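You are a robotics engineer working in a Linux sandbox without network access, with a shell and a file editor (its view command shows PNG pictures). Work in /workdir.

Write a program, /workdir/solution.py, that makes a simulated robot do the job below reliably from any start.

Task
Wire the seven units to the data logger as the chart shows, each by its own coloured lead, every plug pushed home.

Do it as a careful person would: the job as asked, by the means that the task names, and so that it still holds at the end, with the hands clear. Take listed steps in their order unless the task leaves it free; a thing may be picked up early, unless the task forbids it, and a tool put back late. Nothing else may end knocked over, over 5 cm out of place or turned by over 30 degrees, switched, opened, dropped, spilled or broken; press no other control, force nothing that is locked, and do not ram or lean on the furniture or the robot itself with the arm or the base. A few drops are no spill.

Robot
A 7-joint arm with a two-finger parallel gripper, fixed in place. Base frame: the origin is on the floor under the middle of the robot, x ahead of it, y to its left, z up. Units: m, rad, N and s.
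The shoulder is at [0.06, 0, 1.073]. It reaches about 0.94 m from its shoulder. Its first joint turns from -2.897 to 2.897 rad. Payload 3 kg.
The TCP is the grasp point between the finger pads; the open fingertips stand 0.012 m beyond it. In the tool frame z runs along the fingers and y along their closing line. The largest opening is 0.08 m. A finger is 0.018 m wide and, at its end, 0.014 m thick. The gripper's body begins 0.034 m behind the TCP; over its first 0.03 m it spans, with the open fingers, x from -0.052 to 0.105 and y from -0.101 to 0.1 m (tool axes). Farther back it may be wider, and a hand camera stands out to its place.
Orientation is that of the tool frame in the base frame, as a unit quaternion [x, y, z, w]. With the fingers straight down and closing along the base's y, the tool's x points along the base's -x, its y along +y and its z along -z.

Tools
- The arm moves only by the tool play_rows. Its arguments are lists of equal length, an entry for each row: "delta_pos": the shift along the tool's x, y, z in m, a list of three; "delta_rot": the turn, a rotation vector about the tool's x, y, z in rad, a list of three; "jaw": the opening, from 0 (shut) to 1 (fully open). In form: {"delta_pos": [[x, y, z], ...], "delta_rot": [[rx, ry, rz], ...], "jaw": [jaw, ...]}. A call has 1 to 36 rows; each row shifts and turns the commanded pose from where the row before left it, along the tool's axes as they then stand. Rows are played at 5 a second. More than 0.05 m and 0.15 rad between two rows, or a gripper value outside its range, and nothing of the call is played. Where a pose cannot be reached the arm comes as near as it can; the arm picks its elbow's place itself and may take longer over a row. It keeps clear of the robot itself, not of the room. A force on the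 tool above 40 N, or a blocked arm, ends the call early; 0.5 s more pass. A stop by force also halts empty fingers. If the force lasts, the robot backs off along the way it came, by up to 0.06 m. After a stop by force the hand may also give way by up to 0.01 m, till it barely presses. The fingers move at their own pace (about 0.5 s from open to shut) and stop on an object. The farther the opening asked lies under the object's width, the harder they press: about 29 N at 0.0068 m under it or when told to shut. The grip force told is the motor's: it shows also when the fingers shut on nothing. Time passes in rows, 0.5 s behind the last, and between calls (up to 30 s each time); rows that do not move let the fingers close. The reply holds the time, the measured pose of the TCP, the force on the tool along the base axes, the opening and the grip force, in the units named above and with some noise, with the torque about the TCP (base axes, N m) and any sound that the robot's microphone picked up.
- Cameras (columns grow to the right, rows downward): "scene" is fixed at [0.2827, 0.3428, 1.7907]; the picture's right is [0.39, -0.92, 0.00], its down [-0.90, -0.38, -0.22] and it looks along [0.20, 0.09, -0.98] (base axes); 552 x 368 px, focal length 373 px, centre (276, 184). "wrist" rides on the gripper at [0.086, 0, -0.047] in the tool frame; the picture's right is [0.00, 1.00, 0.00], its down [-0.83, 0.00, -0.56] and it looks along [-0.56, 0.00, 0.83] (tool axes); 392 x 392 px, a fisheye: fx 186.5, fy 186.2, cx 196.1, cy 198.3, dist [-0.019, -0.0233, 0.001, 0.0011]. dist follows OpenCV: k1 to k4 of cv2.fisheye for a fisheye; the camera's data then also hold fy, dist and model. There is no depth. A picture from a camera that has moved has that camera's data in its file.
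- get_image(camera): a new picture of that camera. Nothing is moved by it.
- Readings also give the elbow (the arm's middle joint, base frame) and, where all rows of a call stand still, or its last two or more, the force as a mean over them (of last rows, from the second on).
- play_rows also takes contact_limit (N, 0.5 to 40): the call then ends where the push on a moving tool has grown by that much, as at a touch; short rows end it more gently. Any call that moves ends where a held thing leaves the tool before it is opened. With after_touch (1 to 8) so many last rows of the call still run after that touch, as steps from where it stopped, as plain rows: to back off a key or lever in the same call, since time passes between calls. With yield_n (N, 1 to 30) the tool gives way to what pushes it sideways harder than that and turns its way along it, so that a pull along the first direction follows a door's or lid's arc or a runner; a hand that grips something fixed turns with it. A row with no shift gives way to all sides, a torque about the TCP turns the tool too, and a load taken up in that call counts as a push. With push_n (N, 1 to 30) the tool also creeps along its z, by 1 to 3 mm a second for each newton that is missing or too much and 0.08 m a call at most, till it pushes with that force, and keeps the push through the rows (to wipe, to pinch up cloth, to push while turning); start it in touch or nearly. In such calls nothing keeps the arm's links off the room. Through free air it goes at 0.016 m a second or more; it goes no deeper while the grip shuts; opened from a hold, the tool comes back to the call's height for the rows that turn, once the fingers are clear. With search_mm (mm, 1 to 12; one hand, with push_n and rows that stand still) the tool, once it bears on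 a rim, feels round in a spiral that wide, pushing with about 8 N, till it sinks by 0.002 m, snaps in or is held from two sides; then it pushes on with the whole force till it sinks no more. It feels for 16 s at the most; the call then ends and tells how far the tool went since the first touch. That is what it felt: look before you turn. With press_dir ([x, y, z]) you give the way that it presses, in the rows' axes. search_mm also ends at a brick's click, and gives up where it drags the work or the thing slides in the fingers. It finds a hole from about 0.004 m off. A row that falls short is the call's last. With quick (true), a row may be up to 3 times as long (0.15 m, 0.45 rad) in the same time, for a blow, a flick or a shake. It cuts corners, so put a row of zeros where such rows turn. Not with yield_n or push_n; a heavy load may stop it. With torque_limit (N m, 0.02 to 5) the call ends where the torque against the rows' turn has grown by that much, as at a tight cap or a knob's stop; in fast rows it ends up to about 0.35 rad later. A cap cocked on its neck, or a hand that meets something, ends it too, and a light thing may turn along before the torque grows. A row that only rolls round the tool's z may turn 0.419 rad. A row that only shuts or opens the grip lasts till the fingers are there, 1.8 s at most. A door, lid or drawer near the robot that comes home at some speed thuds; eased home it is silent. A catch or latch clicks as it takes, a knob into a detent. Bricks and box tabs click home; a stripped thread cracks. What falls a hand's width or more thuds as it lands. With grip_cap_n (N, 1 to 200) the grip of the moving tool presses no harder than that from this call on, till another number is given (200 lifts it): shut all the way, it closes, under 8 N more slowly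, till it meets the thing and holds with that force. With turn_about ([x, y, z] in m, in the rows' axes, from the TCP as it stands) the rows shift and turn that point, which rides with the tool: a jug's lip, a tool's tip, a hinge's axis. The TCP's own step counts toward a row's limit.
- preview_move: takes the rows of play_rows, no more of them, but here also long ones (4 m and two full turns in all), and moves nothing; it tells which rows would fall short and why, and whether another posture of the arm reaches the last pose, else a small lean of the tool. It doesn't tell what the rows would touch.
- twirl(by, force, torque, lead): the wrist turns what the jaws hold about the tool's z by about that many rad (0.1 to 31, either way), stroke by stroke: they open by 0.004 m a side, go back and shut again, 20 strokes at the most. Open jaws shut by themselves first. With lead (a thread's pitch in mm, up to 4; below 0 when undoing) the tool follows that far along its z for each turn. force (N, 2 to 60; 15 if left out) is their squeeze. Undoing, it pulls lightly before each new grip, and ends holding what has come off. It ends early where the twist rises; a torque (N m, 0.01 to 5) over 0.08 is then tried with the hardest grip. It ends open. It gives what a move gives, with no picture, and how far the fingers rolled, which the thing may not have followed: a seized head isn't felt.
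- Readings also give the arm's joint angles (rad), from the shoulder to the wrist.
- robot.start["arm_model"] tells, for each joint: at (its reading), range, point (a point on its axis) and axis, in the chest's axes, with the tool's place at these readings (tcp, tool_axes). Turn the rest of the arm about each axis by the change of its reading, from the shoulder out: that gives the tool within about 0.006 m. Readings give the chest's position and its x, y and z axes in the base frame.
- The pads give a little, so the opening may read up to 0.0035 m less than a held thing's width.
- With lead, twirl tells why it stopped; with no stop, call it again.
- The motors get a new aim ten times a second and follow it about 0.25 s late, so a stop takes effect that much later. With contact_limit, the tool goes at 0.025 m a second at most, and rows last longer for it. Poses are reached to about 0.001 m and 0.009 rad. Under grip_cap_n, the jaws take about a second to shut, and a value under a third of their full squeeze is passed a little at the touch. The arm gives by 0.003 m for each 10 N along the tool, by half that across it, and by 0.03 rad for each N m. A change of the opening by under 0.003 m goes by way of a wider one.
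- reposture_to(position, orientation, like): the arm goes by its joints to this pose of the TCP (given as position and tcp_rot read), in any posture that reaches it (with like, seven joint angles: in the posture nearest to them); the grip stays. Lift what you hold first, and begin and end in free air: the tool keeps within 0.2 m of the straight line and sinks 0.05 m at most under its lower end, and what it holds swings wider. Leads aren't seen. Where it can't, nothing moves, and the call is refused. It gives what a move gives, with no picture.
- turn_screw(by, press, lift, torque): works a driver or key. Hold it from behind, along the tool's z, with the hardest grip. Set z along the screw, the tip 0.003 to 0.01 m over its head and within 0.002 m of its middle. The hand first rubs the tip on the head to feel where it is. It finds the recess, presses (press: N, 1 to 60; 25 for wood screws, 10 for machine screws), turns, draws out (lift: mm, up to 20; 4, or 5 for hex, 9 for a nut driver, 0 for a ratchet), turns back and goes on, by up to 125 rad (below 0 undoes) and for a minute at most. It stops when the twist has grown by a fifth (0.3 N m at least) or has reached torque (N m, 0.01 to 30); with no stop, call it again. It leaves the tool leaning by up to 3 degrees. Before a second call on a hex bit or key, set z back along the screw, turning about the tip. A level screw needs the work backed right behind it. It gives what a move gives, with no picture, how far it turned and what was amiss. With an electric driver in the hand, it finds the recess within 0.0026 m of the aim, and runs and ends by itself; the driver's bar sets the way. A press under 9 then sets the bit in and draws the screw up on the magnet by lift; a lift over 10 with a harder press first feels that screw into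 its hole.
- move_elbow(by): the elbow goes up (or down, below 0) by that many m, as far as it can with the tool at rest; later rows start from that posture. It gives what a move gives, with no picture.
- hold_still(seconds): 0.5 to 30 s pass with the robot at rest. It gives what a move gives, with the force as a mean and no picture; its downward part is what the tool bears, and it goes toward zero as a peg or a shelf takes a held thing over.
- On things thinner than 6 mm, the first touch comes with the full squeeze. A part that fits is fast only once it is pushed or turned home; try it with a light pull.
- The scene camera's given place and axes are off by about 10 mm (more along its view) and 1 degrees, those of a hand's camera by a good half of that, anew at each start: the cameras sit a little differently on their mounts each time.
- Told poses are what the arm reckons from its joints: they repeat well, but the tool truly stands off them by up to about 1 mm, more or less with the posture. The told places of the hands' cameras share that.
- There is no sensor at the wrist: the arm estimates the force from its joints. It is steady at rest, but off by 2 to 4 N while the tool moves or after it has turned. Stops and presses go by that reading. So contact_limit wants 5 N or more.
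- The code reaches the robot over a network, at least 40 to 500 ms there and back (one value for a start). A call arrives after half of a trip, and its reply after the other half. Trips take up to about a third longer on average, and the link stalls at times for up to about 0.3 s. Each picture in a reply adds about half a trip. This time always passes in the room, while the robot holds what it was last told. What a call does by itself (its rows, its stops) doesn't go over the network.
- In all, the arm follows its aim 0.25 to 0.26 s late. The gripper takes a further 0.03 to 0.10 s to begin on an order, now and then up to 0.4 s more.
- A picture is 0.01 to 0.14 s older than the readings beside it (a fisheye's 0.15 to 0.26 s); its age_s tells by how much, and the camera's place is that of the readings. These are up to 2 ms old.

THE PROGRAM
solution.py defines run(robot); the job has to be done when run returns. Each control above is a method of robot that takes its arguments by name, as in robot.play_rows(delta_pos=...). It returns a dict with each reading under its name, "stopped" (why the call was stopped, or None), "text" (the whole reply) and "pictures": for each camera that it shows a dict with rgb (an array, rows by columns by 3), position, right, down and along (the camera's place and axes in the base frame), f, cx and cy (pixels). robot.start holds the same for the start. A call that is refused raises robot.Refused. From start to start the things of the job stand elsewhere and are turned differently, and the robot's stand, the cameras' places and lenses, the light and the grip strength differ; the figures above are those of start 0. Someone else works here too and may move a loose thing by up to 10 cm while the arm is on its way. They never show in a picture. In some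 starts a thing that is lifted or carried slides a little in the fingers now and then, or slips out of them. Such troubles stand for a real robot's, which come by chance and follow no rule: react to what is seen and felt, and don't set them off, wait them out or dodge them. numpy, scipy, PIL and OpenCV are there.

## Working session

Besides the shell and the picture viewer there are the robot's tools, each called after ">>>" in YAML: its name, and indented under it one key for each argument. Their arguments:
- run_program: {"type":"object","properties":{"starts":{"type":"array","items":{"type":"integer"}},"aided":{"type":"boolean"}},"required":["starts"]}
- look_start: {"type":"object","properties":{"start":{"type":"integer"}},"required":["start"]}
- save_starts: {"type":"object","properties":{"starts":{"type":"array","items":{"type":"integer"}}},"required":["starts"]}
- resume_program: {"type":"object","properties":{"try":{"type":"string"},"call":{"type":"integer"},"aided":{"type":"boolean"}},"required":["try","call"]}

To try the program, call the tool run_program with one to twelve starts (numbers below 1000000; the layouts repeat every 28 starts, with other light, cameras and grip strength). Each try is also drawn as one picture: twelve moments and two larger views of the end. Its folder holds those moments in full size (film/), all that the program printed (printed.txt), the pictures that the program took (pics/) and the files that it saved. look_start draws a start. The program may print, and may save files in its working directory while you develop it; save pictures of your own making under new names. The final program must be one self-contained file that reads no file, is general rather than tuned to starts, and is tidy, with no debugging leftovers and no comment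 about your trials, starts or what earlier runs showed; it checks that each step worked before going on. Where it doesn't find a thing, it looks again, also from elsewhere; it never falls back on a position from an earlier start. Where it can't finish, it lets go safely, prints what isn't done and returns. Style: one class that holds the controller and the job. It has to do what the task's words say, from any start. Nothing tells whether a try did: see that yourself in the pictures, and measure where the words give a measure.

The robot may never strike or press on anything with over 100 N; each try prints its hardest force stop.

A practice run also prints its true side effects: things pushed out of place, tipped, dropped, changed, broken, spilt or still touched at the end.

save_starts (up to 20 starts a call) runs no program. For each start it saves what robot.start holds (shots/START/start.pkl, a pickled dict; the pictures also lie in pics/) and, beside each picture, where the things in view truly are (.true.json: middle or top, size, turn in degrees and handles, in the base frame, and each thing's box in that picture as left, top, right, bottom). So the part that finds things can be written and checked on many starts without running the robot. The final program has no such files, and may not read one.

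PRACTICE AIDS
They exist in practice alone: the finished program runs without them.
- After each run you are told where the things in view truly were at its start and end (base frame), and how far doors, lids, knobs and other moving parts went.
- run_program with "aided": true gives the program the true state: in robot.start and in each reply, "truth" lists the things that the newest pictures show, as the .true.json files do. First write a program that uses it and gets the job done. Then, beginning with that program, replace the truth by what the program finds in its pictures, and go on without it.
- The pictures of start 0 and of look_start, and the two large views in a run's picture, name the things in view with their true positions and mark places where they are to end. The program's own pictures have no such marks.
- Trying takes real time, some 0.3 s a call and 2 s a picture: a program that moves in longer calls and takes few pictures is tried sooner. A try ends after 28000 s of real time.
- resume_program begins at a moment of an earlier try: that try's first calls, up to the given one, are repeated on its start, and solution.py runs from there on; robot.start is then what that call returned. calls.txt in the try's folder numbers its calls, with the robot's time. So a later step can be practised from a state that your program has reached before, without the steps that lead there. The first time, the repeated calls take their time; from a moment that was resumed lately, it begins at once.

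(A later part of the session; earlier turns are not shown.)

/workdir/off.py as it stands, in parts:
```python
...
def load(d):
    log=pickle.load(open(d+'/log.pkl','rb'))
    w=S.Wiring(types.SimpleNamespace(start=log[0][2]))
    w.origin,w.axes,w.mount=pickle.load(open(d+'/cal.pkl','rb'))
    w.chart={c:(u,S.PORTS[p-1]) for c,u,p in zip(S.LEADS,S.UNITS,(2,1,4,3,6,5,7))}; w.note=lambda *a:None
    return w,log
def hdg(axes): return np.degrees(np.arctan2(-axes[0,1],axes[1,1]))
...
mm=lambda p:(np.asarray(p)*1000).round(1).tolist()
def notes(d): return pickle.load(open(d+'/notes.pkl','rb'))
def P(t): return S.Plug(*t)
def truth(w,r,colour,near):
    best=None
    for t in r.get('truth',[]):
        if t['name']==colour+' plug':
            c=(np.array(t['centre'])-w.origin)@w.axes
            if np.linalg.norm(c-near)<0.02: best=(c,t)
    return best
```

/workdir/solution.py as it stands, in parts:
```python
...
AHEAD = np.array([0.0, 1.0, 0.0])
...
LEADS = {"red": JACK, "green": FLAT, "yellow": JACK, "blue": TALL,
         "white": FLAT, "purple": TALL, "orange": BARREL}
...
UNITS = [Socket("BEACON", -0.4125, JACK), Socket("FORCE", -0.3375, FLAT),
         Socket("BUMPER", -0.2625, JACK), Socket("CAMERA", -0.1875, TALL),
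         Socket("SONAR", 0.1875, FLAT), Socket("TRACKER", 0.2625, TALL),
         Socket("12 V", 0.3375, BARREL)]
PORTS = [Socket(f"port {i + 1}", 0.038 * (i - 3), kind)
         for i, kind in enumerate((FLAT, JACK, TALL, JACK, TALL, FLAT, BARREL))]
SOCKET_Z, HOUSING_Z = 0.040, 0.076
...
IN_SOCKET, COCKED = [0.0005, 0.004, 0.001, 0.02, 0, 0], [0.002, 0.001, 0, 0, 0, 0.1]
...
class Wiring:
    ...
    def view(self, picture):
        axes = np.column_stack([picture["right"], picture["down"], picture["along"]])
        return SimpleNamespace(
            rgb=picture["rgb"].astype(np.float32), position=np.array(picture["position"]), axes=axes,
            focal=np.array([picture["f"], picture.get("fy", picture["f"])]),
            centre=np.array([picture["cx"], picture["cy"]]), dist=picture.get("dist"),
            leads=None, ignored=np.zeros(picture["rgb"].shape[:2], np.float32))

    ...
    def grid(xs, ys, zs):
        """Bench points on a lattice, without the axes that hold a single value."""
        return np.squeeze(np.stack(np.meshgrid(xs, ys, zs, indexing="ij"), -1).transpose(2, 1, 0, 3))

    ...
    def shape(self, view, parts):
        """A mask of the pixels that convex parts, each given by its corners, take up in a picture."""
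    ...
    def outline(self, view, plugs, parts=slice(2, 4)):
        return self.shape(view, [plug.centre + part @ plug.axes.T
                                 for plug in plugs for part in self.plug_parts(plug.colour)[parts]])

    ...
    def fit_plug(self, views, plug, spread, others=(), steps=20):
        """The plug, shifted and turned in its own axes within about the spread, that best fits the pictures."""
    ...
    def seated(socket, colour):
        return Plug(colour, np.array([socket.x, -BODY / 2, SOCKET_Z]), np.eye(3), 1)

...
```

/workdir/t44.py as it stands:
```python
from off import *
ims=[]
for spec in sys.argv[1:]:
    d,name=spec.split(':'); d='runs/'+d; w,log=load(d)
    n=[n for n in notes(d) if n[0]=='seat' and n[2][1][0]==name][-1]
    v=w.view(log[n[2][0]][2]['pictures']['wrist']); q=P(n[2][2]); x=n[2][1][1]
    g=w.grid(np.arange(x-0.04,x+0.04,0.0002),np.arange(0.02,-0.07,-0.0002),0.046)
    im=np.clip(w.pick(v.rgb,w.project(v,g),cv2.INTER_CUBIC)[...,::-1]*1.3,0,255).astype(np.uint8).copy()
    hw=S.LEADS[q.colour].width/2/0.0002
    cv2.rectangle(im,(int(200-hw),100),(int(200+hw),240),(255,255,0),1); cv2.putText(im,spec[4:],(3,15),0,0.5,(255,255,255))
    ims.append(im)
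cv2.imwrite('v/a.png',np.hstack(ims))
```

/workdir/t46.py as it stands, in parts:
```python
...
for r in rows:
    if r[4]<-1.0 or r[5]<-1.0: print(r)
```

```bash
cd /workdir && sed -i 's/if r\[4\]<-1.0 or r\[5\]<-1.0: print(r)/if r[4]<-1.0 or r[5]<-1.0 or (len(sys.argv)>1 and r[0].endswith("39")): print(r)/' t46.py && python3 t46.py 035; python3 - <<'E'
from off import *
d='runs/035_start39'; w,log=load(d)
for i in range(168,200):
    l=log[i]; t=truth(w,l[2],'green',np.array([-0.114,-0.014,0.04]))
    print(i,l[0],mm((np.array(l[2]['position'])-w.origin)@w.axes) if 'position' in l[2] else '',t and (mm(t[0]),t[1]['centre'],t[1]['yaw']),[x for x in l[2]['text'].splitlines() if x.startswith('heard')])
print(w.origin,w.axes)
E
```

```text
press 65 [-1.   -0.46  0.    0.4   1.2 ]
search 6 [-0.8  -0.65 -0.15  0.    0.  ]
regrip 1 [0.3 0.3 0.3 0.3 0.3]
('035_start39', 'port 6', 'white', [('entry', False, -4.9, 0), ('press', True, -0.3, -4)], np.float64(-0.7), np.float64(-0.7), 81)
('035_start39', 'SONAR', 'white', [('entry', False, -4.4, -1), ('press', True, 0.3, -21)], np.float64(-1.0), np.float64(-1.0), 106)
('035_start39', 'port 3', 'blue', [('entry', False, -3.4, 1), ('press', True, 1.0, -19)], np.float64(-0.2), np.float64(-0.2), 131)
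('035_start39', 'CAMERA', 'blue', [('entry', False, -2.8, 0), ('press', True, 1.3, -18)], np.float64(0.2), np.float64(0.2), 156)
('035_start39', 'port 1', 'green', [('entry', False, -7.7, -2), ('search', True, -3.3, -1)], np.float64(-0.8), np.float64(-0.8), 181)
('035_start39', 'FORCE', 'green', [('entry', False, -4.0, -1), ('press', True, 0.7, -21)], np.float64(1.2), np.float64(1.2), 206)
('035_start39', 'BEACON', 'red', [('entry', False, -2.2, 1), ('press', True, 2.4, -15)], np.float64(1.1), np.float64(1.1), 283)
('035_start39', 'port 2', 'red', [('entry', False, -5.5, 0), ('press', True, -0.7, 0)], np.float64(0.1), np.float64(-0.6), 379)
('035_start39', 'port 4', 'yellow', [('entry', False, -4.2, 0), ('press', True, 0.5, -21)], np.float64(-0.1), np.float64(-0.1), 404)
('035_start39', 'BUMPER', 'yellow', [('entry', False, -2.1, 3), ('press', True, 1.7, -19)], np.float64(0.6), np.float64(0.6), 449)
168 play_rows [-350.2, -161.0, 20.5] None []
169 play_rows [-350.2, -161.0, 20.6] None []
170 play_rows [-114.4, -36.3, 53.6] ([-112.7, -28.9, 39.0], [0.449, 0.402, 0.779], -45.0) []
171 get_image  ([-112.7, -28.9, 39.0], [0.449, 0.402, 0.779], -45.0) []
172 play_rows [-114.4, -32.3, 53.2] ([-112.6, -24.7, 39.0], [0.452, 0.405, 0.779], -45.0) []
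173 play_rows [-113.8, -27.5, 53.2] ([-112.6, -20.4, 39.0], [0.455, 0.408, 0.779], -45.0) []
174 play_rows [-113.7, -28.5, 53.0] ([-111.9, -21.1, 39.0], [0.455, 0.407, 0.779], -45.0) []
175 play_rows [-113.1, -23.0, 54.0] ([-112.6, -16.2, 40.0], [0.458, 0.411, 0.78], -44.0) ['heard: snap']
176 play_rows [-113.1, -23.0, 53.9] ([-112.6, -16.2, 40.0], [0.458, 0.411, 0.78], -44.0) []
177 play_rows [-112.8, -23.8, 53.7] ([-112.6, -16.2, 40.0], [0.458, 0.411, 0.78], -44.0) []
178 play_rows [-112.5, -35.1, 89.2] ([-112.6, -16.2, 40.0], [0.458, 0.411, 0.78], -44.0) []
179 preview_move  ([-112.6, -16.2, 40.0], [0.458, 0.411, 0.78], -44.0) []
180 play_rows [-377.6, -64.2, 132.8] ([-112.6, -16.2, 40.0], [0.458, 0.411, 0.78], -44.0) []
181 get_image  ([-112.6, -16.2, 40.0], [0.458, 0.411, 0.78], -44.0) []
182 preview_move  ([-112.6, -16.2, 40.0], [0.458, 0.411, 0.78], -44.0) []
183 play_rows [-330.6, -103.7, 149.1] ([-112.6, -16.2, 40.0], [0.458, 0.411, 0.78], -44.0) []
184 get_image  ([-112.6, -16.2, 40.0], [0.458, 0.411, 0.78], -44.0) []
185 preview_move  ([-112.6, -16.2, 40.0], [0.458, 0.411, 0.78], -44.0) []
186 play_rows [-430.5, -103.5, 148.9] ([-112.6, -16.2, 40.0], [0.458, 0.411, 0.78], -44.0) []
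187 get_image  ([-112.6, -16.2, 40.0], [0.458, 0.411, 0.78], -44.0) []
188 preview_move  ([-112.6, -16.2, 40.0], [0.458, 0.411, 0.78], -44.0) []
189 play_rows [-380.7, -153.2, 79.6] ([-112.6, -16.2, 40.0], [0.458, 0.411, 0.78], -44.0) []
190 get_image  ([-112.6, -16.2, 40.0], [0.458, 0.411, 0.78], -44.0) []
191 play_rows [-381.7, -153.0, 70.9] ([-112.6, -16.2, 40.0], [0.458, 0.411, 0.78], -44.0) []
192 play_rows [-381.3, -153.1, 31.1] ([-112.6, -16.2, 40.0], [0.458, 0.411, 0.78], -44.0) []
193 play_rows [-381.2, -152.6, 15.7] ([-112.6, -16.2, 40.0], [0.458, 0.411, 0.78], -44.0) []
194 play_rows [-381.1, -152.9, 15.6] ([-112.6, -16.2, 40.0], [0.458, 0.411, 0.78], -44.0) []
195 play_rows [-337.5, -32.4, 49.9] ([-112.6, -16.2, 40.0], [0.458, 0.411, 0.78], -45.0) []
196 get_image  ([-112.6, -16.2, 40.0], [0.458, 0.411, 0.78], -45.0) []
197 play_rows [-337.2, -28.5, 50.0] ([-112.6, -16.2, 40.0], [0.458, 0.411, 0.78], -45.0) []
198 play_rows [-337.3, -20.5, 49.2] ([-112.6, -16.2, 40.0], [0.458, 0.411, 0.78], -45.0) []
199 play_rows [-337.3, -20.5, 49.2] ([-112.6, -16.2, 40.0], [0.458, 0.411, 0.78], -45.0) []
[0.54925903 0.34305625 0.74004365] [[ 0.70912239  0.70508541  0.        ]
 [-0.70508541  0.70912239  0.        ]
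 [ 0.          0.          1.        ]]
```

```bash
cd /workdir && cat > t47.py <<'E'
from off import *
import glob,os,collections
NOM={'red':2.5,'yellow':2.5,'blue':2.0,'purple':2.0,'green':0.0,'white':0.0,'orange':1.0}
A=[]
for p in sorted(glob.glob('runs/03[015-9]*/notes.pkl')):
    d=os.path.dirname(p)
    try: w,log=load(d); N=notes(d)
    except Exception: continue
    r=[]
    for n in N:
        if n[0]=='seat':
            v,k,q=n[2]; q=P(q); t=truth(w,log[v][2],q.colour,q.centre)
            r.append([d[5:],v,k[0],q.colour,round(float(q.match),2),mm(q.centre[1]+0.014)+1.7*(q.colour=='white'),round(hdg(q.axes),1),(mm(t[0][1]+0.014)-NOM[q.colour]) if t else np.nan])
    if not r: continue
    m=np.median([x[5] for x in r]); tm=np.nanmedian([x[7] for x in r])
    print(d[5:],'median',round(m,2),'true median',round(tm,1))
    for x in r:
        A.append((x[5],x[5]-m,x[7]-tm))
        if x[5]<-0.3 or x[7]-tm<-1.2: print('    ',x[1:5],'fit %.1f rel %.1f head %.1f true rel %.1f'%(x[5],x[5]-m,x[6],x[7]-tm))
A=np.array(A); print(np.percentile(A[:,0],[1,5,16,50,84,95]),np.percentile(A[:,1],[1,5,16,50,84,95]))
E
python3 t47.py 2>/dev/null
```

```text
030_start16 median 0.45 true median -0.0
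     [744, 'SONAR', 'white', 0.65] fit 0.4 rel -0.1 head -0.0 true rel -2.2
030_start18 median 0.9 true median -0.1
030_start19 median 0.5 true median 0.1
     [622, 'BUMPER', 'yellow', 0.93] fit 0.2 rel -0.3 head -0.0 true rel -2.0
030_start20 median 0.5 true median 0.2
     [287, 'BUMPER', 'yellow', 0.94] fit -0.1 rel -0.6 head -0.0 true rel -2.2
     [583, 'BUMPER', 'yellow', 0.93] fit -0.3 rel -0.8 head -0.0 true rel -2.2
030_start21 median 0.5 true median -0.6
031_start23 median 1.2 true median -0.4
     [488, 'port 6', 'white', 0.98] fit -1.0 rel -2.2 head 4.8 true rel -2.4
031_start24 median 0.6 true median 0.7
031_start25 median 0.7 true median -0.8
031_start26 median 0.7 true median -1.4
     [423, 'TRACKER', 'purple', 0.97] fit -0.5 rel -1.2 head -0.8 true rel nan
     [423, '12 V', 'orange', 0.95] fit -1.0 rel -1.7 head -2.8 true rel nan
031_start27 median 0.6 true median 0.1
     [488, '12 V', 'orange', 0.96] fit -0.4 rel -1.0 head -1.0 true rel nan
031_start50 median 0.95 true median 0.3
031_start56 median 0.95 true median -0.3
031_start58 median 0.45 true median 1.6
031_start59 median 0.7 true median -0.4
     [453, 'FORCE', 'green', 0.97] fit -0.3 rel -1.0 head -6.0 true rel -1.3
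031_start68 median 0.6 true median -0.3
     [644, 'BUMPER', 'yellow', 0.95] fit 0.6 rel 0.0 head 1.0 true rel -1.4
     [647, 'port 1', 'green', 0.94] fit -0.4 rel -1.0 head 2.9 true rel -0.8
     [647, 'port 4', 'yellow', 0.96] fit -1.3 rel -1.9 head -1.6 true rel -1.9
035_start28 median 0.8 true median 0.4
035_start30 median 0.6 true median 0.6
     [601, 'TRACKER', 'purple', 0.94] fit -2.4 rel -3.0 head -5.6 true rel nan
035_start39 median 0.4 true median -1.6
     [569, 'port 1', 'green', 0.92] fit -1.0 rel -1.4 head -1.9 true rel -0.7
035_start55 median 0.45 true median 0.8
035_start64 median 0.8 true median 0.2
     [421, 'port 1', 'green', 0.86] fit -0.5 rel -1.3 head 4.6 true rel -0.5
035_start66 median 0.7 true median 0.3
035_start69 median 0.6 true median 0.4
[-1.  -0.1  0.2  0.6  1.3  1.6] [-1.637 -0.8   -0.4    0.     0.55   0.9  ]
```

```bash
cd /workdir && python3 t44.py 030_start19:BUMPER 030_start20:BUMPER 030_start18:BUMPER 031_start68:BUMPER && cp v/a.png v/b1.png && python3 t44.py 030_start16:SONAR 030_start18:SONAR "031_start68:port 4" "031_start26:12 V" && python3 -c "
import cv2,numpy as np
cv2.imwrite('v/a.png',np.vstack([cv2.imread('v/b1.png'),cv2.imread('v/a.png')]))"; python3 - <<'E'
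from off import *
for d,x,c in (('030_start19',-0.2625,'yellow'),('030_start20',-0.2625,'yellow'),('031_start68',-0.2625,'yellow'),('030_start16',0.1875,'white')):
    w,log=load('runs/'+d); last=None; print(d)
    for i,l in enumerate(log):
        t=truth(w,l[2],c,np.array([x,-0.014,0.04]))
        if t:
            k=(mm(t[0]-[x,-0.014,0.04]),t[1]['yaw'],t[1].get('tilt'))
            if k!=last: print('  ',i,k)
            last=k
E
```

```text
030_start19
   73 ([-0.6, -19.2, -0.3], -45.0, 91)
   75 ([0.1, -14.3, -0.3], -45.0, 91)
   76 ([-0.6, -2.3, -0.3], -45.0, 91)
   78 ([-0.6, 3.4, -0.3], -45.0, 91)
   269 ([0.8, 3.4, -0.3], -41.0, 90)
   270 ([0.1, 2.7, -0.3], -42.0, 91)
   271 ([-1.3, 2.7, -0.3], -46.0, 91)
   272 ([0.1, 2.7, -0.3], -44.0, 91)
   308 ([-1.3, 2.7, -0.3], -46.0, 91)
   309 ([-1.3, 2.7, -0.3], -48.0, 90)
   310 ([5.0, 2.0, -0.3], -30.0, 89)
   312 ([5.0, 2.0, -0.3], -30.0, 90)
   313 ([0.1, 1.3, -0.3], -43.0, 90)
   314 ([0.8, 0.6, -0.3], -41.0, 90)
   316 ([0.1, 1.3, -0.3], -43.0, 90)
   331 ([-0.6, 0.6, -0.3], -45.0, 90)
030_start20
   70 ([0.1, -19.4, -0.6], -45.0, 90)
   72 ([0.8, -15.8, -0.6], -45.0, 90)
   73 ([-0.6, -1.7, -0.6], -45.0, 90)
   75 ([-0.6, 2.6, -0.6], -45.0, 90)
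   170 ([0.1, 3.3, -0.6], -44.0, 90)
   210 ([-0.6, 2.6, -0.6], -44.0, 90)
   214 ([-0.6, 2.6, -0.6], -45.0, 90)
   263 ([5.1, 2.6, -0.6], -30.0, 91)
   264 ([0.1, 0.4, -0.6], -43.0, 90)
   279 ([0.1, 0.4, -0.6], -44.0, 90)
   282 ([0.1, 0.4, -0.6], -43.0, 91)
   284 ([0.1, 0.4, -0.6], -44.0, 90)
   468 ([0.1, 0.4, -1.6], -45.0, 92)
   493 ([0.1, 0.4, -1.6], -45.0, 91)
   496 ([0.1, 0.4, -0.6], -45.0, 90)
031_start68
   434 ([0.1, -19.6, -0.4], -44.0, 89)
   436 ([0.1, -15.3, -0.4], -44.0, 89)
   437 ([0.8, -1.9, -0.4], -44.0, 89)
   438 ([0.8, -1.9, -0.4], -45.0, 89)
   439 ([0.8, 2.4, -0.4], -45.0, 89)
   441 ([0.8, 2.4, -0.4], -45.0, 90)
   546 ([2.2, 2.4, -0.4], -42.0, 90)
   547 ([2.2, 2.4, -0.4], -43.0, 90)
   548 ([2.2, 0.9, 0.6], -41.0, 88)
   549 ([2.2, 0.9, 0.6], -42.0, 88)
   550 ([0.8, 0.9, -0.4], -44.0, 89)
   563 ([0.8, 0.9, -0.4], -44.0, 90)
030_start16
   268 ([1.7, -14.3, 0.9], -46.0, 90)
   270 ([1.0, -10.8, -0.1], -46.0, 90)
   271 ([0.3, -5.8, -0.1], -45.0, 90)
   272 ([1.0, -7.9, -0.1], -46.0, 90)
   273 ([0.3, -0.2, -0.1], -46.0, 89)
   454 ([0.3, -0.2, -0.1], -45.0, 89)
   457 ([0.3, -0.2, -0.1], -46.0, 89)
   509 ([-0.4, -0.9, -0.1], -46.0, 89)
   510 ([-0.4, -0.9, -0.1], -46.0, 90)
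   661 ([0.3, -0.2, -0.1], -45.0, 91)
   667 ([0.3, -0.2, -0.1], -46.0, 91)
   681 ([0.3, -0.2, -1.1], -45.0, 92)
   682 ([1.7, -1.6, -3.1], -41.0, 98)
   683 ([1.7, -1.6, -2.1], -39.0, 97)
   684 ([3.1, -1.6, -2.1], -37.0, 96)
   685 ([1.7, -1.6, -2.1], -39.0, 94)
   700 ([2.4, -2.3, -3.1], -38.0, 97)
   701 ([3.1, -1.6, -2.1], -36.0, 96)
   702 ([3.8, -2.3, -2.1], -34.0, 96)
   703 ([3.1, -1.6, -2.1], -36.0, 94)
   718 ([3.1, -1.6, -2.1], -35.0, 96)
   719 ([3.8, -2.3, -2.1], -34.0, 95)
   720 ([3.1, -1.6, -2.1], -35.0, 95)
   721 ([3.1, -1.6, -2.1], -36.0, 95)
   724 ([2.4, -2.3, -2.1], -36.0, 95)
   726 ([2.4, -2.3, -2.1], -36.0, 94)Traceback (most recent call last):
  File "<string>", line 3, in <module>
    cv2.imwrite('v/a.png',np.vstack([cv2.imread('v/b1.png'),cv2.imread('v/a.png')]))
                          ~~~~~~~~~^^^^^^^^^^^^^^^^^^^^^^^^^^^^^^^^^^^^^^^^^^^^^^^^
    return _nx.concatenate(arrs, 0, dtype=dtype, casting=casting)
           ~~~~~~~~~~~~~~~^^^^^^^^^^^^^^^^^^^^^^^^^^^^^^^^^^^^^^^
ValueError: all the input array dimensions except for the concatenation axis must match exactly, but along dimension 1, the array at index 0 has size 1600 and the array at index 1 has size 1602
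```

View /workdir/v/a.png

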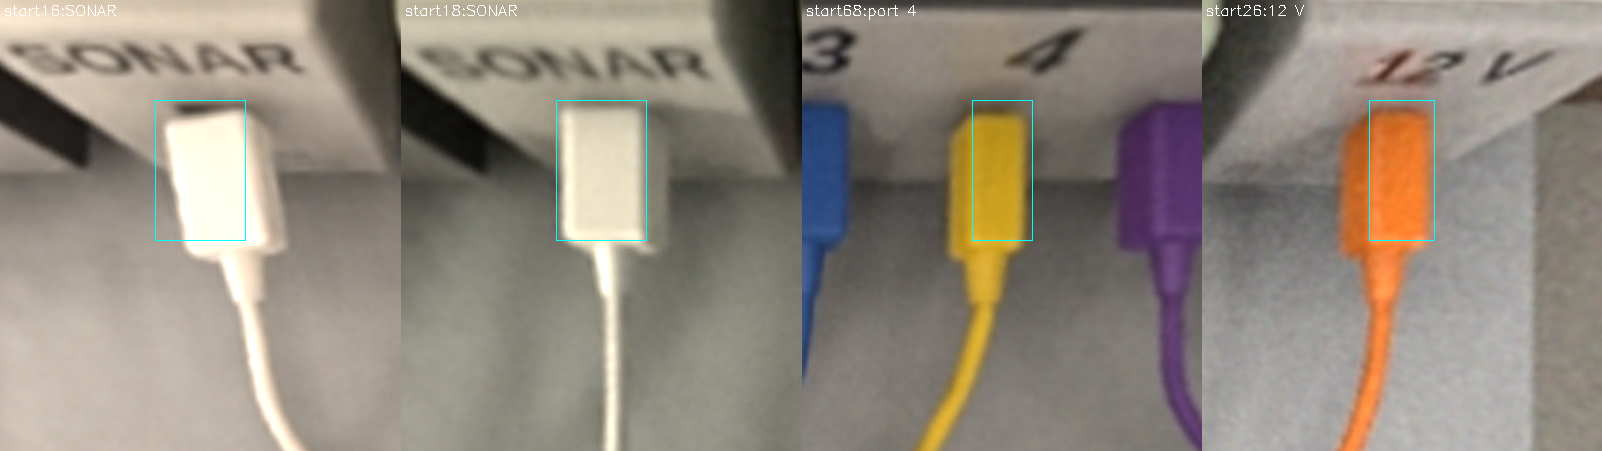

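```bash
cd /workdir && grep -n -B3 -A6 "regrip" runs/031_start23/dev.txt | tail -22; python3 - <<'E'
from off import *
w,log=load('runs/031_start23')
for i in range(488,len(log)):
    l=log[i]; t=truth(w,l[2],'white',np.array([0.076,-0.014,0.04]))
    print(i,l[0],{k:v for k,v in l[1].items() if k not in('delta_pos','delta_rot','jaw')},mm((np.array(l[2]['position'])-w.origin)@w.axes) if 'position' in l[2] else '',t and (mm(t[0]),t[1]['yaw']),l[2].get('wrist_force'),[x for x in l[2]['text'].splitlines() if x.startswith('heard')])
E
```

```text
104-     seat SONAR [-1.3, -0.4, -0.4] m0.91
105-     seat TRACKER [-0.7, 1.6, -1.9] m0.94
106-     seat 12 V [-0.3, 1.7, -1.1] m0.96
107:     regrip [0.2, 0.4, 0.3]  [-3.3, -19.6, 6.0]
108-     seat port 6 [0.0, -0.4, -1.6] m0.98
488 get_image {'camera': 'wrist'}  ([76.8, -16.8, 40.1], -40.0) None []
489 preview_move {}  ([76.8, -16.8, 40.1], -40.0) None []
490 play_rows {} [249.8, 31.2, 141.4] ([76.8, -16.8, 40.1], -40.0) [0.6, 0.1, 0.3] []
491 get_image {'camera': 'wrist'}  ([76.8, -16.8, 40.1], -40.0) None []
492 preview_move {}  ([76.8, -16.8, 40.1], -40.0) None []
493 play_rows {} [75.5, -24.1, 71.6] ([76.8, -16.8, 40.1], -40.0) [1.0, -0.5, 0.3] []
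494 play_rows {} [75.8, -23.9, 71.6] ([76.8, -16.8, 40.1], -40.0) [1.1, -0.5, 0.7] []
495 play_rows {'contact_limit': 8} [76.6, -19.3, 49.0] ([76.8, -16.8, 40.1], -40.0) [-0.5, -1.2, 0.2] []
496 play_rows {} [76.3, -19.3, 49.2] ([75.4, -16.8, 40.1], -44.0) [-1.2, 0.0, -0.6] []
497 play_rows {'contact_limit': 24} [76.2, -16.6, 49.3] ([75.4, -14.0, 40.1], -45.0) [-16.2, -11.5, 6.0] []
498 play_rows {} [76.2, -16.6, 49.3] ([75.4, -14.0, 40.1], -45.0) [-14.2, -9.4, 5.0] []
499 play_rows {} [76.3, -16.7, 49.3] ([75.4, -14.0, 40.1], -45.0) [-1.0, -0.1, 0.5] []
500 play_rows {} [75.9, -24.4, 89.1] ([75.4, -14.0, 40.1], -45.0) [-0.4, 0.4, -0.1] []
501 preview_move {}  ([75.4, -14.0, 40.1], -45.0) None []
502 play_rows {} [60.2, 30.1, 141.8] ([75.4, -14.0, 40.1], -45.0) [0.4, -0.5, -0.3] []
503 get_image {'camera': 'wrist'}  ([75.4, -14.0, 40.1], -45.0) None []
504 play_rows {} [60.1, 30.4, 200.1] ([75.4, -14.0, 40.1], -45.0) [0.5, -0.3, -0.4] []
```

View /workdir/v/b1.png

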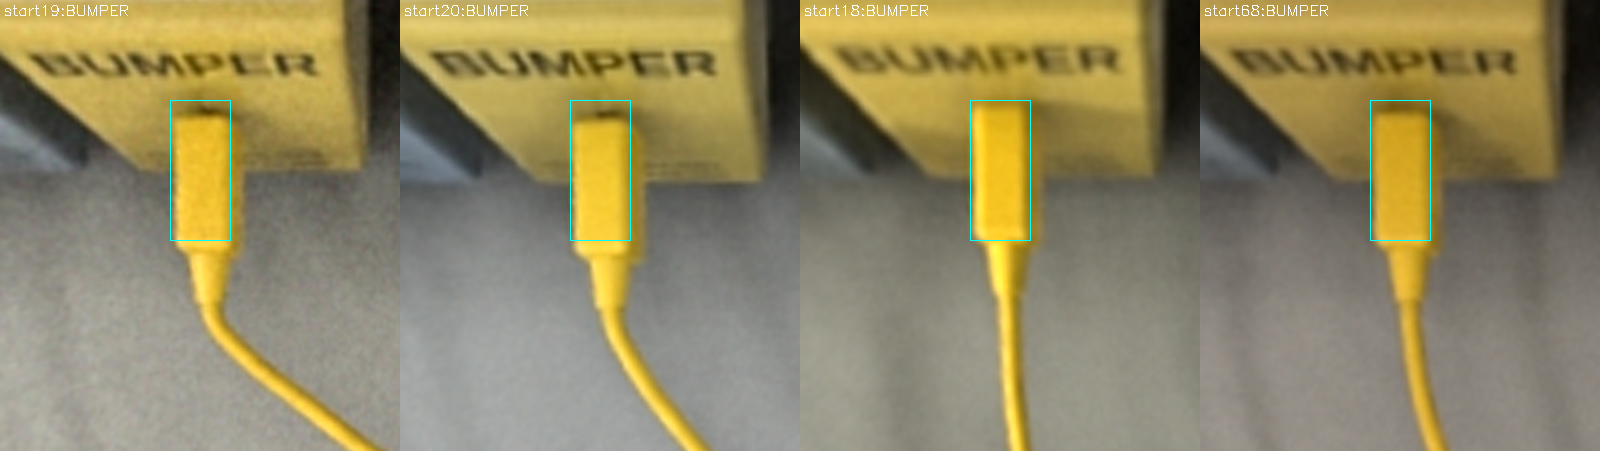

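```bash
cd /workdir && cat > t48.py <<'E'
# cache the seat pictures
from off import *
import glob,os
NOM={'red':2.5,'yellow':2.5,'blue':2.0,'purple':2.0,'green':0.0,'white':0.0,'orange':1.0}
C=[]
for p in sorted(glob.glob('runs/03[015]*/notes.pkl')+glob.glob('runs/01[678]*/notes.pkl')):
    d=os.path.dirname(p)
    try: w,log=load(d); N=notes(d)
    except Exception: continue
    r=[]
    for n in N:
        if n[0]=='seat':
            v,k,q=n[2]; q=P(q)
            if q.match<0.3: continue
            t=truth(w,log[v][2],q.colour,np.array([k[1],-0.014,0.04]))
            yaw=np.degrees(np.arctan2(w.axes[1,0],w.axes[0,0]))
            r.append(dict(run=d[5:],n=v,name=k[0],colour=q.colour,pic=log[v][2]['pictures']['wrist'],cal=(w.origin,w.axes,w.mount),start=None,
                 ty=(mm(t[0][1]+0.014)-NOM[q.colour]) if t else np.nan,th=((t[1]['yaw']-yaw+180)%360-180) if t else np.nan,tt=t[1].get('tilt',90)-90 if t else np.nan))
    if not r: continue
    tm=np.nanmedian([x['ty'] for x in r])
    for x in r: x['ty']-=tm
    C+=r
st={k:log[0][2][k] for k in('position','tcp_rot')}
pickle.dump((st,C),open('v/seats.pkl','wb')); print(len(C))
E
python3 t48.py 2>/dev/null; cat > t49.py <<'E'
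from off import *
from solution import *
from multiprocessing import Pool
st,C=pickle.load(open('v/seats.pkl','rb'))
MODE=sys.argv[1]
def one(c):
    w=S.Wiring(types.SimpleNamespace(start=st)); w.origin,w.axes,w.mount=c['cal']
    v=w.view(c['pic']); socket=[s for s in UNITS+PORTS if s.name==c['name']][0]; home=w.seated(socket,c['colour'])
    face = w.grid(socket.x + np.linspace(-0.04, 0.04, 5), 0.0, [0, SOCKET_Z, HOUSING_Z])
    if MODE=='a':
        v.ignored=w.shape(v,[face]); p=w.fit_plug([v],w.fit_plug([v],home,IN_SOCKET),COCKED)
    if MODE=='b':
        v.ignored=w.shape(v,[face])*(1-w.outline(v,[home._replace(centre=home.centre-0.006*AHEAD)])); p=w.fit_plug([v],w.fit_plug([v],home,IN_SOCKET),COCKED)
    if MODE=='c':
        v.ignored=w.shape(v,[face])*(1-w.outline(v,[home._replace(centre=home.centre-0.006*AHEAD)])); p=w.fit_plug([v],home,[0.002,0.004,0.0003,0,0,0.05])
    return (*mm(p.centre-home.centre),round(float(hdg(p.axes)),1),round(float(p.match),2))
with Pool(2) as p: R=np.array(p.map(one,C))
pickle.dump(R,open(f'v/seat_{MODE}.pkl','wb'))
col=np.array([c['colour'] for c in C]); ty=np.array([c['ty'] for c in C])
rel=R[:,1].copy()
for k in LEADS:
    m=col==k; ok=m&~(ty<-1); rel[m]-=np.median(R[ok,1]); print(k,m.sum(),np.median(R[ok],0),(1.48*np.median(np.abs(R[ok]-np.median(R[ok],0)),0)).round(2))
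for c,r,e in zip(C,R,rel):
    if e<-1.0 or c['ty']<-1.2 or (abs(c['th'])>3 and abs(c['th'])<20) or abs(r[0])>2 or r[4]<0.7: print(c['run'],c['n'],c['name'],c['colour'],r,'rel %.1f true %.1f th %.0f tt %.0f'%(e,c['ty'],c['th'],c['tt']))
E
for m in a b c; do echo == $m; python3 t49.py $m; done
```

```text
522
== a
red 72 [-0.6   1.5   0.    1.25  0.85] [0.3  0.3  0.15 0.81 0.03]
green 75 [-0.3   1.5  -0.3   0.1   0.86] [0.74 0.3  0.44 1.33 0.01]
yellow 78 [-0.2   1.3  -0.1  -0.5   0.86] [0.44 0.15 0.3  1.78 0.01]
blue 75 [ 0.1   1.3  -0.4  -1.    0.87] [0.3  0.3  0.15 0.44 0.01]
white 70 [-0.4   0.1  -0.1  -0.2   0.88] [0.3  0.3  0.44 0.89 0.01]
purple 78 [-0.3   1.5  -0.2   0.55  0.86] [0.59 0.3  0.15 1.48 0.03]
orange 74 [ 0.2   1.2  -0.2  -1.2   0.87] [0.22 0.3  0.3  0.44 0.01]
017_start12 1015 TRACKER purple [0.2  1.5  0.2  0.7  0.64] rel 0.0 true nan th nan tt nan
017_start12 1015 12 V orange [ 0.3   1.6   0.3  -0.1   0.59] rel 0.4 true nan th nan tt nan
017_start12 1015 SONAR white [ 0.5   0.5  -0.1  -0.6   0.34] rel 0.4 true -0.0 th -0 tt -1
017_start13 699 port 7 orange [0.3  1.5  0.   0.3  0.61] rel 0.3 true nan th nan tt nan
017_start13 1031 SONAR white [-0.   -1.5  -1.    3.7   0.61] rel -1.6 true -1.8 th -176 tt -2
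018_start15 565 SONAR white [-0.7   0.2   1.2  -1.5   0.64] rel 0.1 true -0.2 th 0 tt -2
018_start40 1010 TRACKER purple [ 0.3   0.7   0.2  -0.3   0.59] rel -0.8 true nan th nan tt nan
018_start40 1010 SONAR white [-0.   -0.7   0.   -0.5   0.07] rel -0.8 true 0.3 th -0 tt 0
018_start40 1010 12 V orange [ 0.    1.3   0.   -0.1   0.48] rel 0.1 true nan th nan tt nan
030_start16 744 SONAR white [ 1.2 -0.6 -3.5  7.8  0.9] rel -0.7 true -2.2 th 9 tt 4
030_start19 622 BUMPER yellow [-0.5  -0.6  -0.4   2.7   0.87] rel -1.9 true -2.0 th -0 tt 0
030_start20 287 BUMPER yellow [ 0.2 -1.5 -0.3  1.6  0.9] rel -2.8 true -2.2 th 1 tt 0
030_start20 583 BUMPER yellow [-0.1  -1.7  -0.2   1.3   0.89] rel -3.0 true -2.2 th 0 tt 0
031_start23 488 port 6 white [ 0.9  -1.5   0.    4.8   0.92] rel -1.6 true -2.4 th 5 tt 1
031_start26 423 12 V orange [ 0.3  -0.1  -0.2  -2.    0.87] rel -1.3 true nan th nan tt nan
031_start56 861 SONAR white [-0.7   0.5   0.8  -1.1   0.68] rel 0.4 true -0.5 th -0 tt -1
031_start59 453 FORCE green [-1.5   0.3  -2.8  -6.    0.89] rel -1.2 true -1.3 th -6 tt 4
031_start68 644 BUMPER yellow [-0.5   0.2  -0.2   1.7   0.85] rel -1.1 true -1.4 th 1 tt 0
031_start68 647 port 4 yellow [-0.1  -0.5  -0.8  -1.8   0.88] rel -1.8 true -1.9 th -1 tt 0
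031_start68 655 SONAR white [-0.1  -0.3   0.1  -0.5  -0.01] rel -0.4 true 0.8 th 0 tt 1
031_start68 655 12 V orange [0.   1.7  0.   0.   0.45] rel 0.5 true nan th nan tt nan
031_start68 655 TRACKER purple [-0.3   1.5  -0.1  -0.4   0.55] rel 0.0 true nan th nan tt nan
035_start28 550 SONAR white [ 0.3   0.7   0.   -1.3   0.64] rel 0.6 true -0.0 th 0 tt -3
035_start30 601 TRACKER purple [-3.1  -0.7  -0.8  -5.3   0.89] rel -2.2 true nan th nan tt nan
035_start39 569 port 1 green [-1.5   0.2   1.3  -2.1   0.85] rel -1.3 true -0.7 th -6 tt 1
== b
red 72 [-0.5   1.6  -0.2   0.2   0.92] [0.59 0.3  0.15 0.89 0.03]
green 75 [-0.2   1.5  -0.4  -0.05  0.94] [0.59 0.3  0.59 0.96 0.01]
yellow 78 [-0.2   1.3  -0.1   0.    0.94] [0.44 0.15 0.3  1.92 0.  ]
blue 75 [ 0.    1.4  -0.5  -1.1   0.94] [0.44 0.3  0.3  1.04 0.01]
white 70 [-0.6   0.2  -0.1   0.5   0.97] [0.59 0.44 0.44 0.89 0.  ]
purple 78 [-0.2   1.5  -0.4  -0.35  0.94] [0.74 0.3  0.15 1.55 0.01]
orange 74 [ 0.2   1.2  -0.2  -1.1   0.94] [0.3  0.3  0.44 0.44 0.01]
017_start13 699 port 7 orange [ 0.1   1.6  -0.2   1.2   0.69] rel 0.4 true nan th nan tt nan
017_start13 1031 SONAR white [ 0.2  -1.3  -1.    2.8   0.67] rel -1.5 true -1.8 th -176 tt -2
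030_start16 744 SONAR white [ 1.2  -0.6  -2.9   8.1   0.97] rel -0.8 true -2.2 th 9 tt 4
030_start19 622 BUMPER yellow [-0.4  -0.6  -0.4   2.    0.94] rel -1.9 true -2.0 th -0 tt 0
030_start20 287 BUMPER yellow [ 0.   -1.5  -0.1   2.6   0.97] rel -2.8 true -2.2 th 1 tt 0
030_start20 583 BUMPER yellow [-0.1  -1.8  -0.1   1.6   0.97] rel -3.1 true -2.2 th 0 tt 0
031_start23 488 port 6 white [ 1.   -1.6   0.3   4.1   0.98] rel -1.8 true -2.4 th 5 tt 1
031_start26 423 12 V orange [ 0.3  -0.1  -0.2  -2.2   0.95] rel -1.3 true nan th nan tt nan
031_start59 453 FORCE green [-1.6   0.2  -2.4  -5.8   0.96] rel -1.3 true -1.3 th -6 tt 4
031_start68 644 BUMPER yellow [-0.4   0.2  -0.1   1.6   0.94] rel -1.1 true -1.4 th 1 tt 0
031_start68 647 port 4 yellow [-0.2  -0.5  -0.8  -1.1   0.95] rel -1.8 true -1.9 th -1 tt 0
035_start30 601 TRACKER purple [-3.2  -0.7  -0.5  -5.1   0.95] rel -2.2 true nan th nan tt nan
035_start39 569 port 1 green [-1.5   0.2   1.3  -1.9   0.92] rel -1.3 true -0.7 th -6 tt 1
== c
red 72 [-0.4   1.1   0.    0.2   0.92] [0.59 0.3  0.   0.59 0.03]
green 75 [-0.3   1.2  -0.1  -0.1   0.94] [0.74 0.22 0.   0.74 0.01]
yellow 78 [-0.3   1.    0.    0.    0.94] [0.3  0.15 0.   1.48 0.  ]
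blue 75 [-0.1   1.1   0.   -1.    0.94] [0.44 0.15 0.   0.74 0.  ]
white 70 [-0.7   0.1   0.    0.4   0.97] [0.59 0.3  0.   0.59 0.  ]
purple 78 [-0.2   1.2   0.   -0.35  0.94] [0.59 0.3  0.   1.33 0.01]
orange 74 [ 0.1   1.    0.   -0.8   0.94] [0.44 0.3  0.   0.3  0.01]
016_start34 953 12 V orange [-2.2   1.2  -0.1  -4.7   0.93] rel 0.2 true nan th nan tt nan
017_start13 699 port 7 orange [ 0.2   1.2  -0.    0.7   0.68] rel 0.2 true nan th nan tt nan
017_start13 1031 SONAR white [ 0.6  -1.8  -0.1   2.5   0.67] rel -1.9 true -1.8 th -176 tt -2
018_start15 565 SONAR white [-2.1   1.    0.    0.7   0.95] rel 0.9 true -0.2 th 0 tt -2
030_start16 744 SONAR white [ 2.6  -1.2  -0.1   7.9   0.97] rel -1.3 true -2.2 th 9 tt 4
030_start19 622 BUMPER yellow [-0.2  -0.6  -0.1   1.4   0.94] rel -1.6 true -2.0 th -0 tt 0
030_start20 287 BUMPER yellow [ 0.1  -1.6   0.    2.1   0.97] rel -2.6 true -2.2 th 1 tt 0
030_start20 583 BUMPER yellow [-0.1  -1.8  -0.    1.4   0.97] rel -2.8 true -2.2 th 0 tt 0
031_start23 488 port 6 white [ 1.1  -1.6  -0.    4.    0.98] rel -1.7 true -2.4 th 5 tt 1
031_start26 423 12 V orange [ 0.2  -0.2  -0.   -1.4   0.95] rel -1.2 true nan th nan tt nan
031_start59 453 FORCE green [-2.3  -0.2  -0.1  -5.1   0.94] rel -1.4 true -1.3 th -6 tt 4
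031_start68 644 BUMPER yellow [-0.4   0.2  -0.    1.2   0.94] rel -0.8 true -1.4 th 1 tt 0
031_start68 647 port 4 yellow [-0.6  -0.6  -0.   -0.8   0.95] rel -1.6 true -1.9 th -1 tt 0
035_start30 601 TRACKER purple [-3.2  -0.9  -0.   -4.7   0.94] rel -2.1 true nan th nan tt nan
035_start39 569 port 1 green [-2.    0.4  -0.   -2.    0.93] rel -0.8 true -0.7 th -6 tt 1
```

```bash
cd /workdir && python3 - <<'E'
import pickle,numpy as np
st,C=pickle.load(open('v/seats.pkl','rb')); R=pickle.load(open('v/seat_b.pkl','rb'))
col=np.array([c['colour'] for c in C]); y=R[:,1]-np.where(col=='white',0.2,1.4)
print(np.percentile(y,[2,3,5,16,50,84,95,100]))
for c,r,e in zip(C,R,y):
    if abs(r[3])>3.2 or -1.1<e<-0.55 or r[2]<-1.6: print(c['run'],c['name'],c['colour'],r,'rel %.1f true %.1f th %.0f tt %.0f'%(e,c['ty'],c['th'],c['tt']))
E
```

```text
[-1.116 -0.9   -0.6   -0.3    0.     0.3    0.6    1.1  ]
016_start29 port 3 blue [ 0.1   0.8  -0.7  -1.5   0.94] rel -0.6 true -0.2 th -0 tt 2
016_start33 12 V orange [ 0.    0.7  -0.6  -1.4   0.95] rel -0.7 true nan th nan tt nan
016_start34 12 V orange [-0.6   1.7  -2.5  -4.2   0.94] rel 0.3 true nan th nan tt nan
016_start34 12 V orange [-0.4   1.   -1.8  -2.8   0.95] rel -0.4 true nan th nan tt nan
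016_start35 port 6 white [-0.4  -0.7  -0.2   0.3   0.97] rel -0.9 true -0.6 th -1 tt -5
016_start35 port 7 orange [ 0.2   0.8  -0.3  -1.    0.95] rel -0.6 true nan th nan tt nan
016_start35 12 V orange [ 0.9  1.7  0.2 -4.   0.9] rel 0.3 true nan th nan tt nan
017_start12 port 4 yellow [-0.4   0.8  -0.8  -0.3   0.94] rel -0.6 true -0.2 th -0 tt 0
017_start12 port 1 green [-0.9   0.8  -0.1   1.1   0.93] rel -0.6 true -0.4 th -1 tt 0
017_start13 12 V orange [ 0.4   0.5   0.3  -1.1   0.95] rel -0.9 true nan th nan tt nan
017_start13 12 V orange [ 0.4   0.7   0.1  -1.5   0.95] rel -0.7 true nan th nan tt nan
017_start62 port 1 green [-1.8  1.7  0.   3.6  0.9] rel 0.3 true 0.2 th -0 tt 0
018_start40 TRACKER purple [ 0.7   0.7   0.2  -1.8   0.94] rel -0.7 true nan th nan tt nan
018_start41 port 4 yellow [ 0.5   0.5   0.2  -1.5   0.94] rel -0.9 true -0.5 th -0 tt 0
018_start41 12 V orange [ 0.3   0.5   0.2  -0.9   0.95] rel -0.9 true nan th nan tt nan
030_start16 FORCE green [ 0.6   0.7  -0.2  -1.1   0.95] rel -0.7 true 0.1 th -0 tt 0
030_start16 SONAR white [ 1.2  -0.6  -2.9   8.1   0.97] rel -0.8 true -2.2 th 9 tt 4
031_start23 port 6 white [ 1.   -1.6   0.3   4.1   0.98] rel -1.8 true -2.4 th 5 tt 1
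031_start25 12 V orange [ 0.4   0.7  -0.   -2.    0.94] rel -0.7 true nan th nan tt nan
031_start26 port 6 white [-0.3  -0.6  -0.   -0.    0.97] rel -0.8 true -0.4 th -0 tt -1
031_start26 port 7 orange [ 0.    0.8  -0.5  -1.1   0.94] rel -0.6 true nan th nan tt nan
031_start26 TRACKER purple [-0.3   0.7  -0.7  -0.3   0.96] rel -0.7 true nan th nan tt nan
031_start26 SONAR white [-0.4  -0.4   0.3  -0.    0.97] rel -0.6 true -0.7 th -0 tt 0
031_start27 TRACKER purple [-0.7   0.8  -0.5  -0.1   0.96] rel -0.6 true nan th nan tt nan
031_start27 12 V orange [-0.1   0.4  -0.7  -0.9   0.95] rel -1.0 true nan th nan tt nan
031_start56 port 7 orange [-0.8   0.8  -1.4  -1.9   0.95] rel -0.6 true nan th nan tt nan
031_start58 port 3 blue [-0.2   0.7  -0.7  -1.5   0.96] rel -0.7 true -0.4 th -1 tt 0
031_start59 FORCE green [-1.6   0.2  -2.4  -5.8   0.96] rel -1.2 true -1.3 th -6 tt 4
031_start59 port 1 green [-1.5  1.5 -0.   3.4  0.9] rel 0.1 true 0.6 th -0 tt 1
031_start68 port 1 green [ 0.    0.5  -1.2   1.8   0.92] rel -0.9 true -0.8 th 2 tt 4
035_start30 port 4 yellow [ 0.4   0.8   0.1  -1.5   0.94] rel -0.6 true -0.4 th -0 tt 0
035_start30 TRACKER purple [-3.2  -0.7  -0.5  -5.1   0.95] rel -2.1 true nan th nan tt nan
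035_start64 port 1 green [-1.9   0.9   0.1   4.5   0.87] rel -0.5 true -0.5 th -1 tt 4
035_start64 port 5 purple [-1.8  2.2  0.1  3.6  0.9] rel 0.8 true nan th nan tt nan
035_start66 port 7 orange [-0.    0.8  -0.7  -1.5   0.95] rel -0.6 true nan th nan tt nan
```

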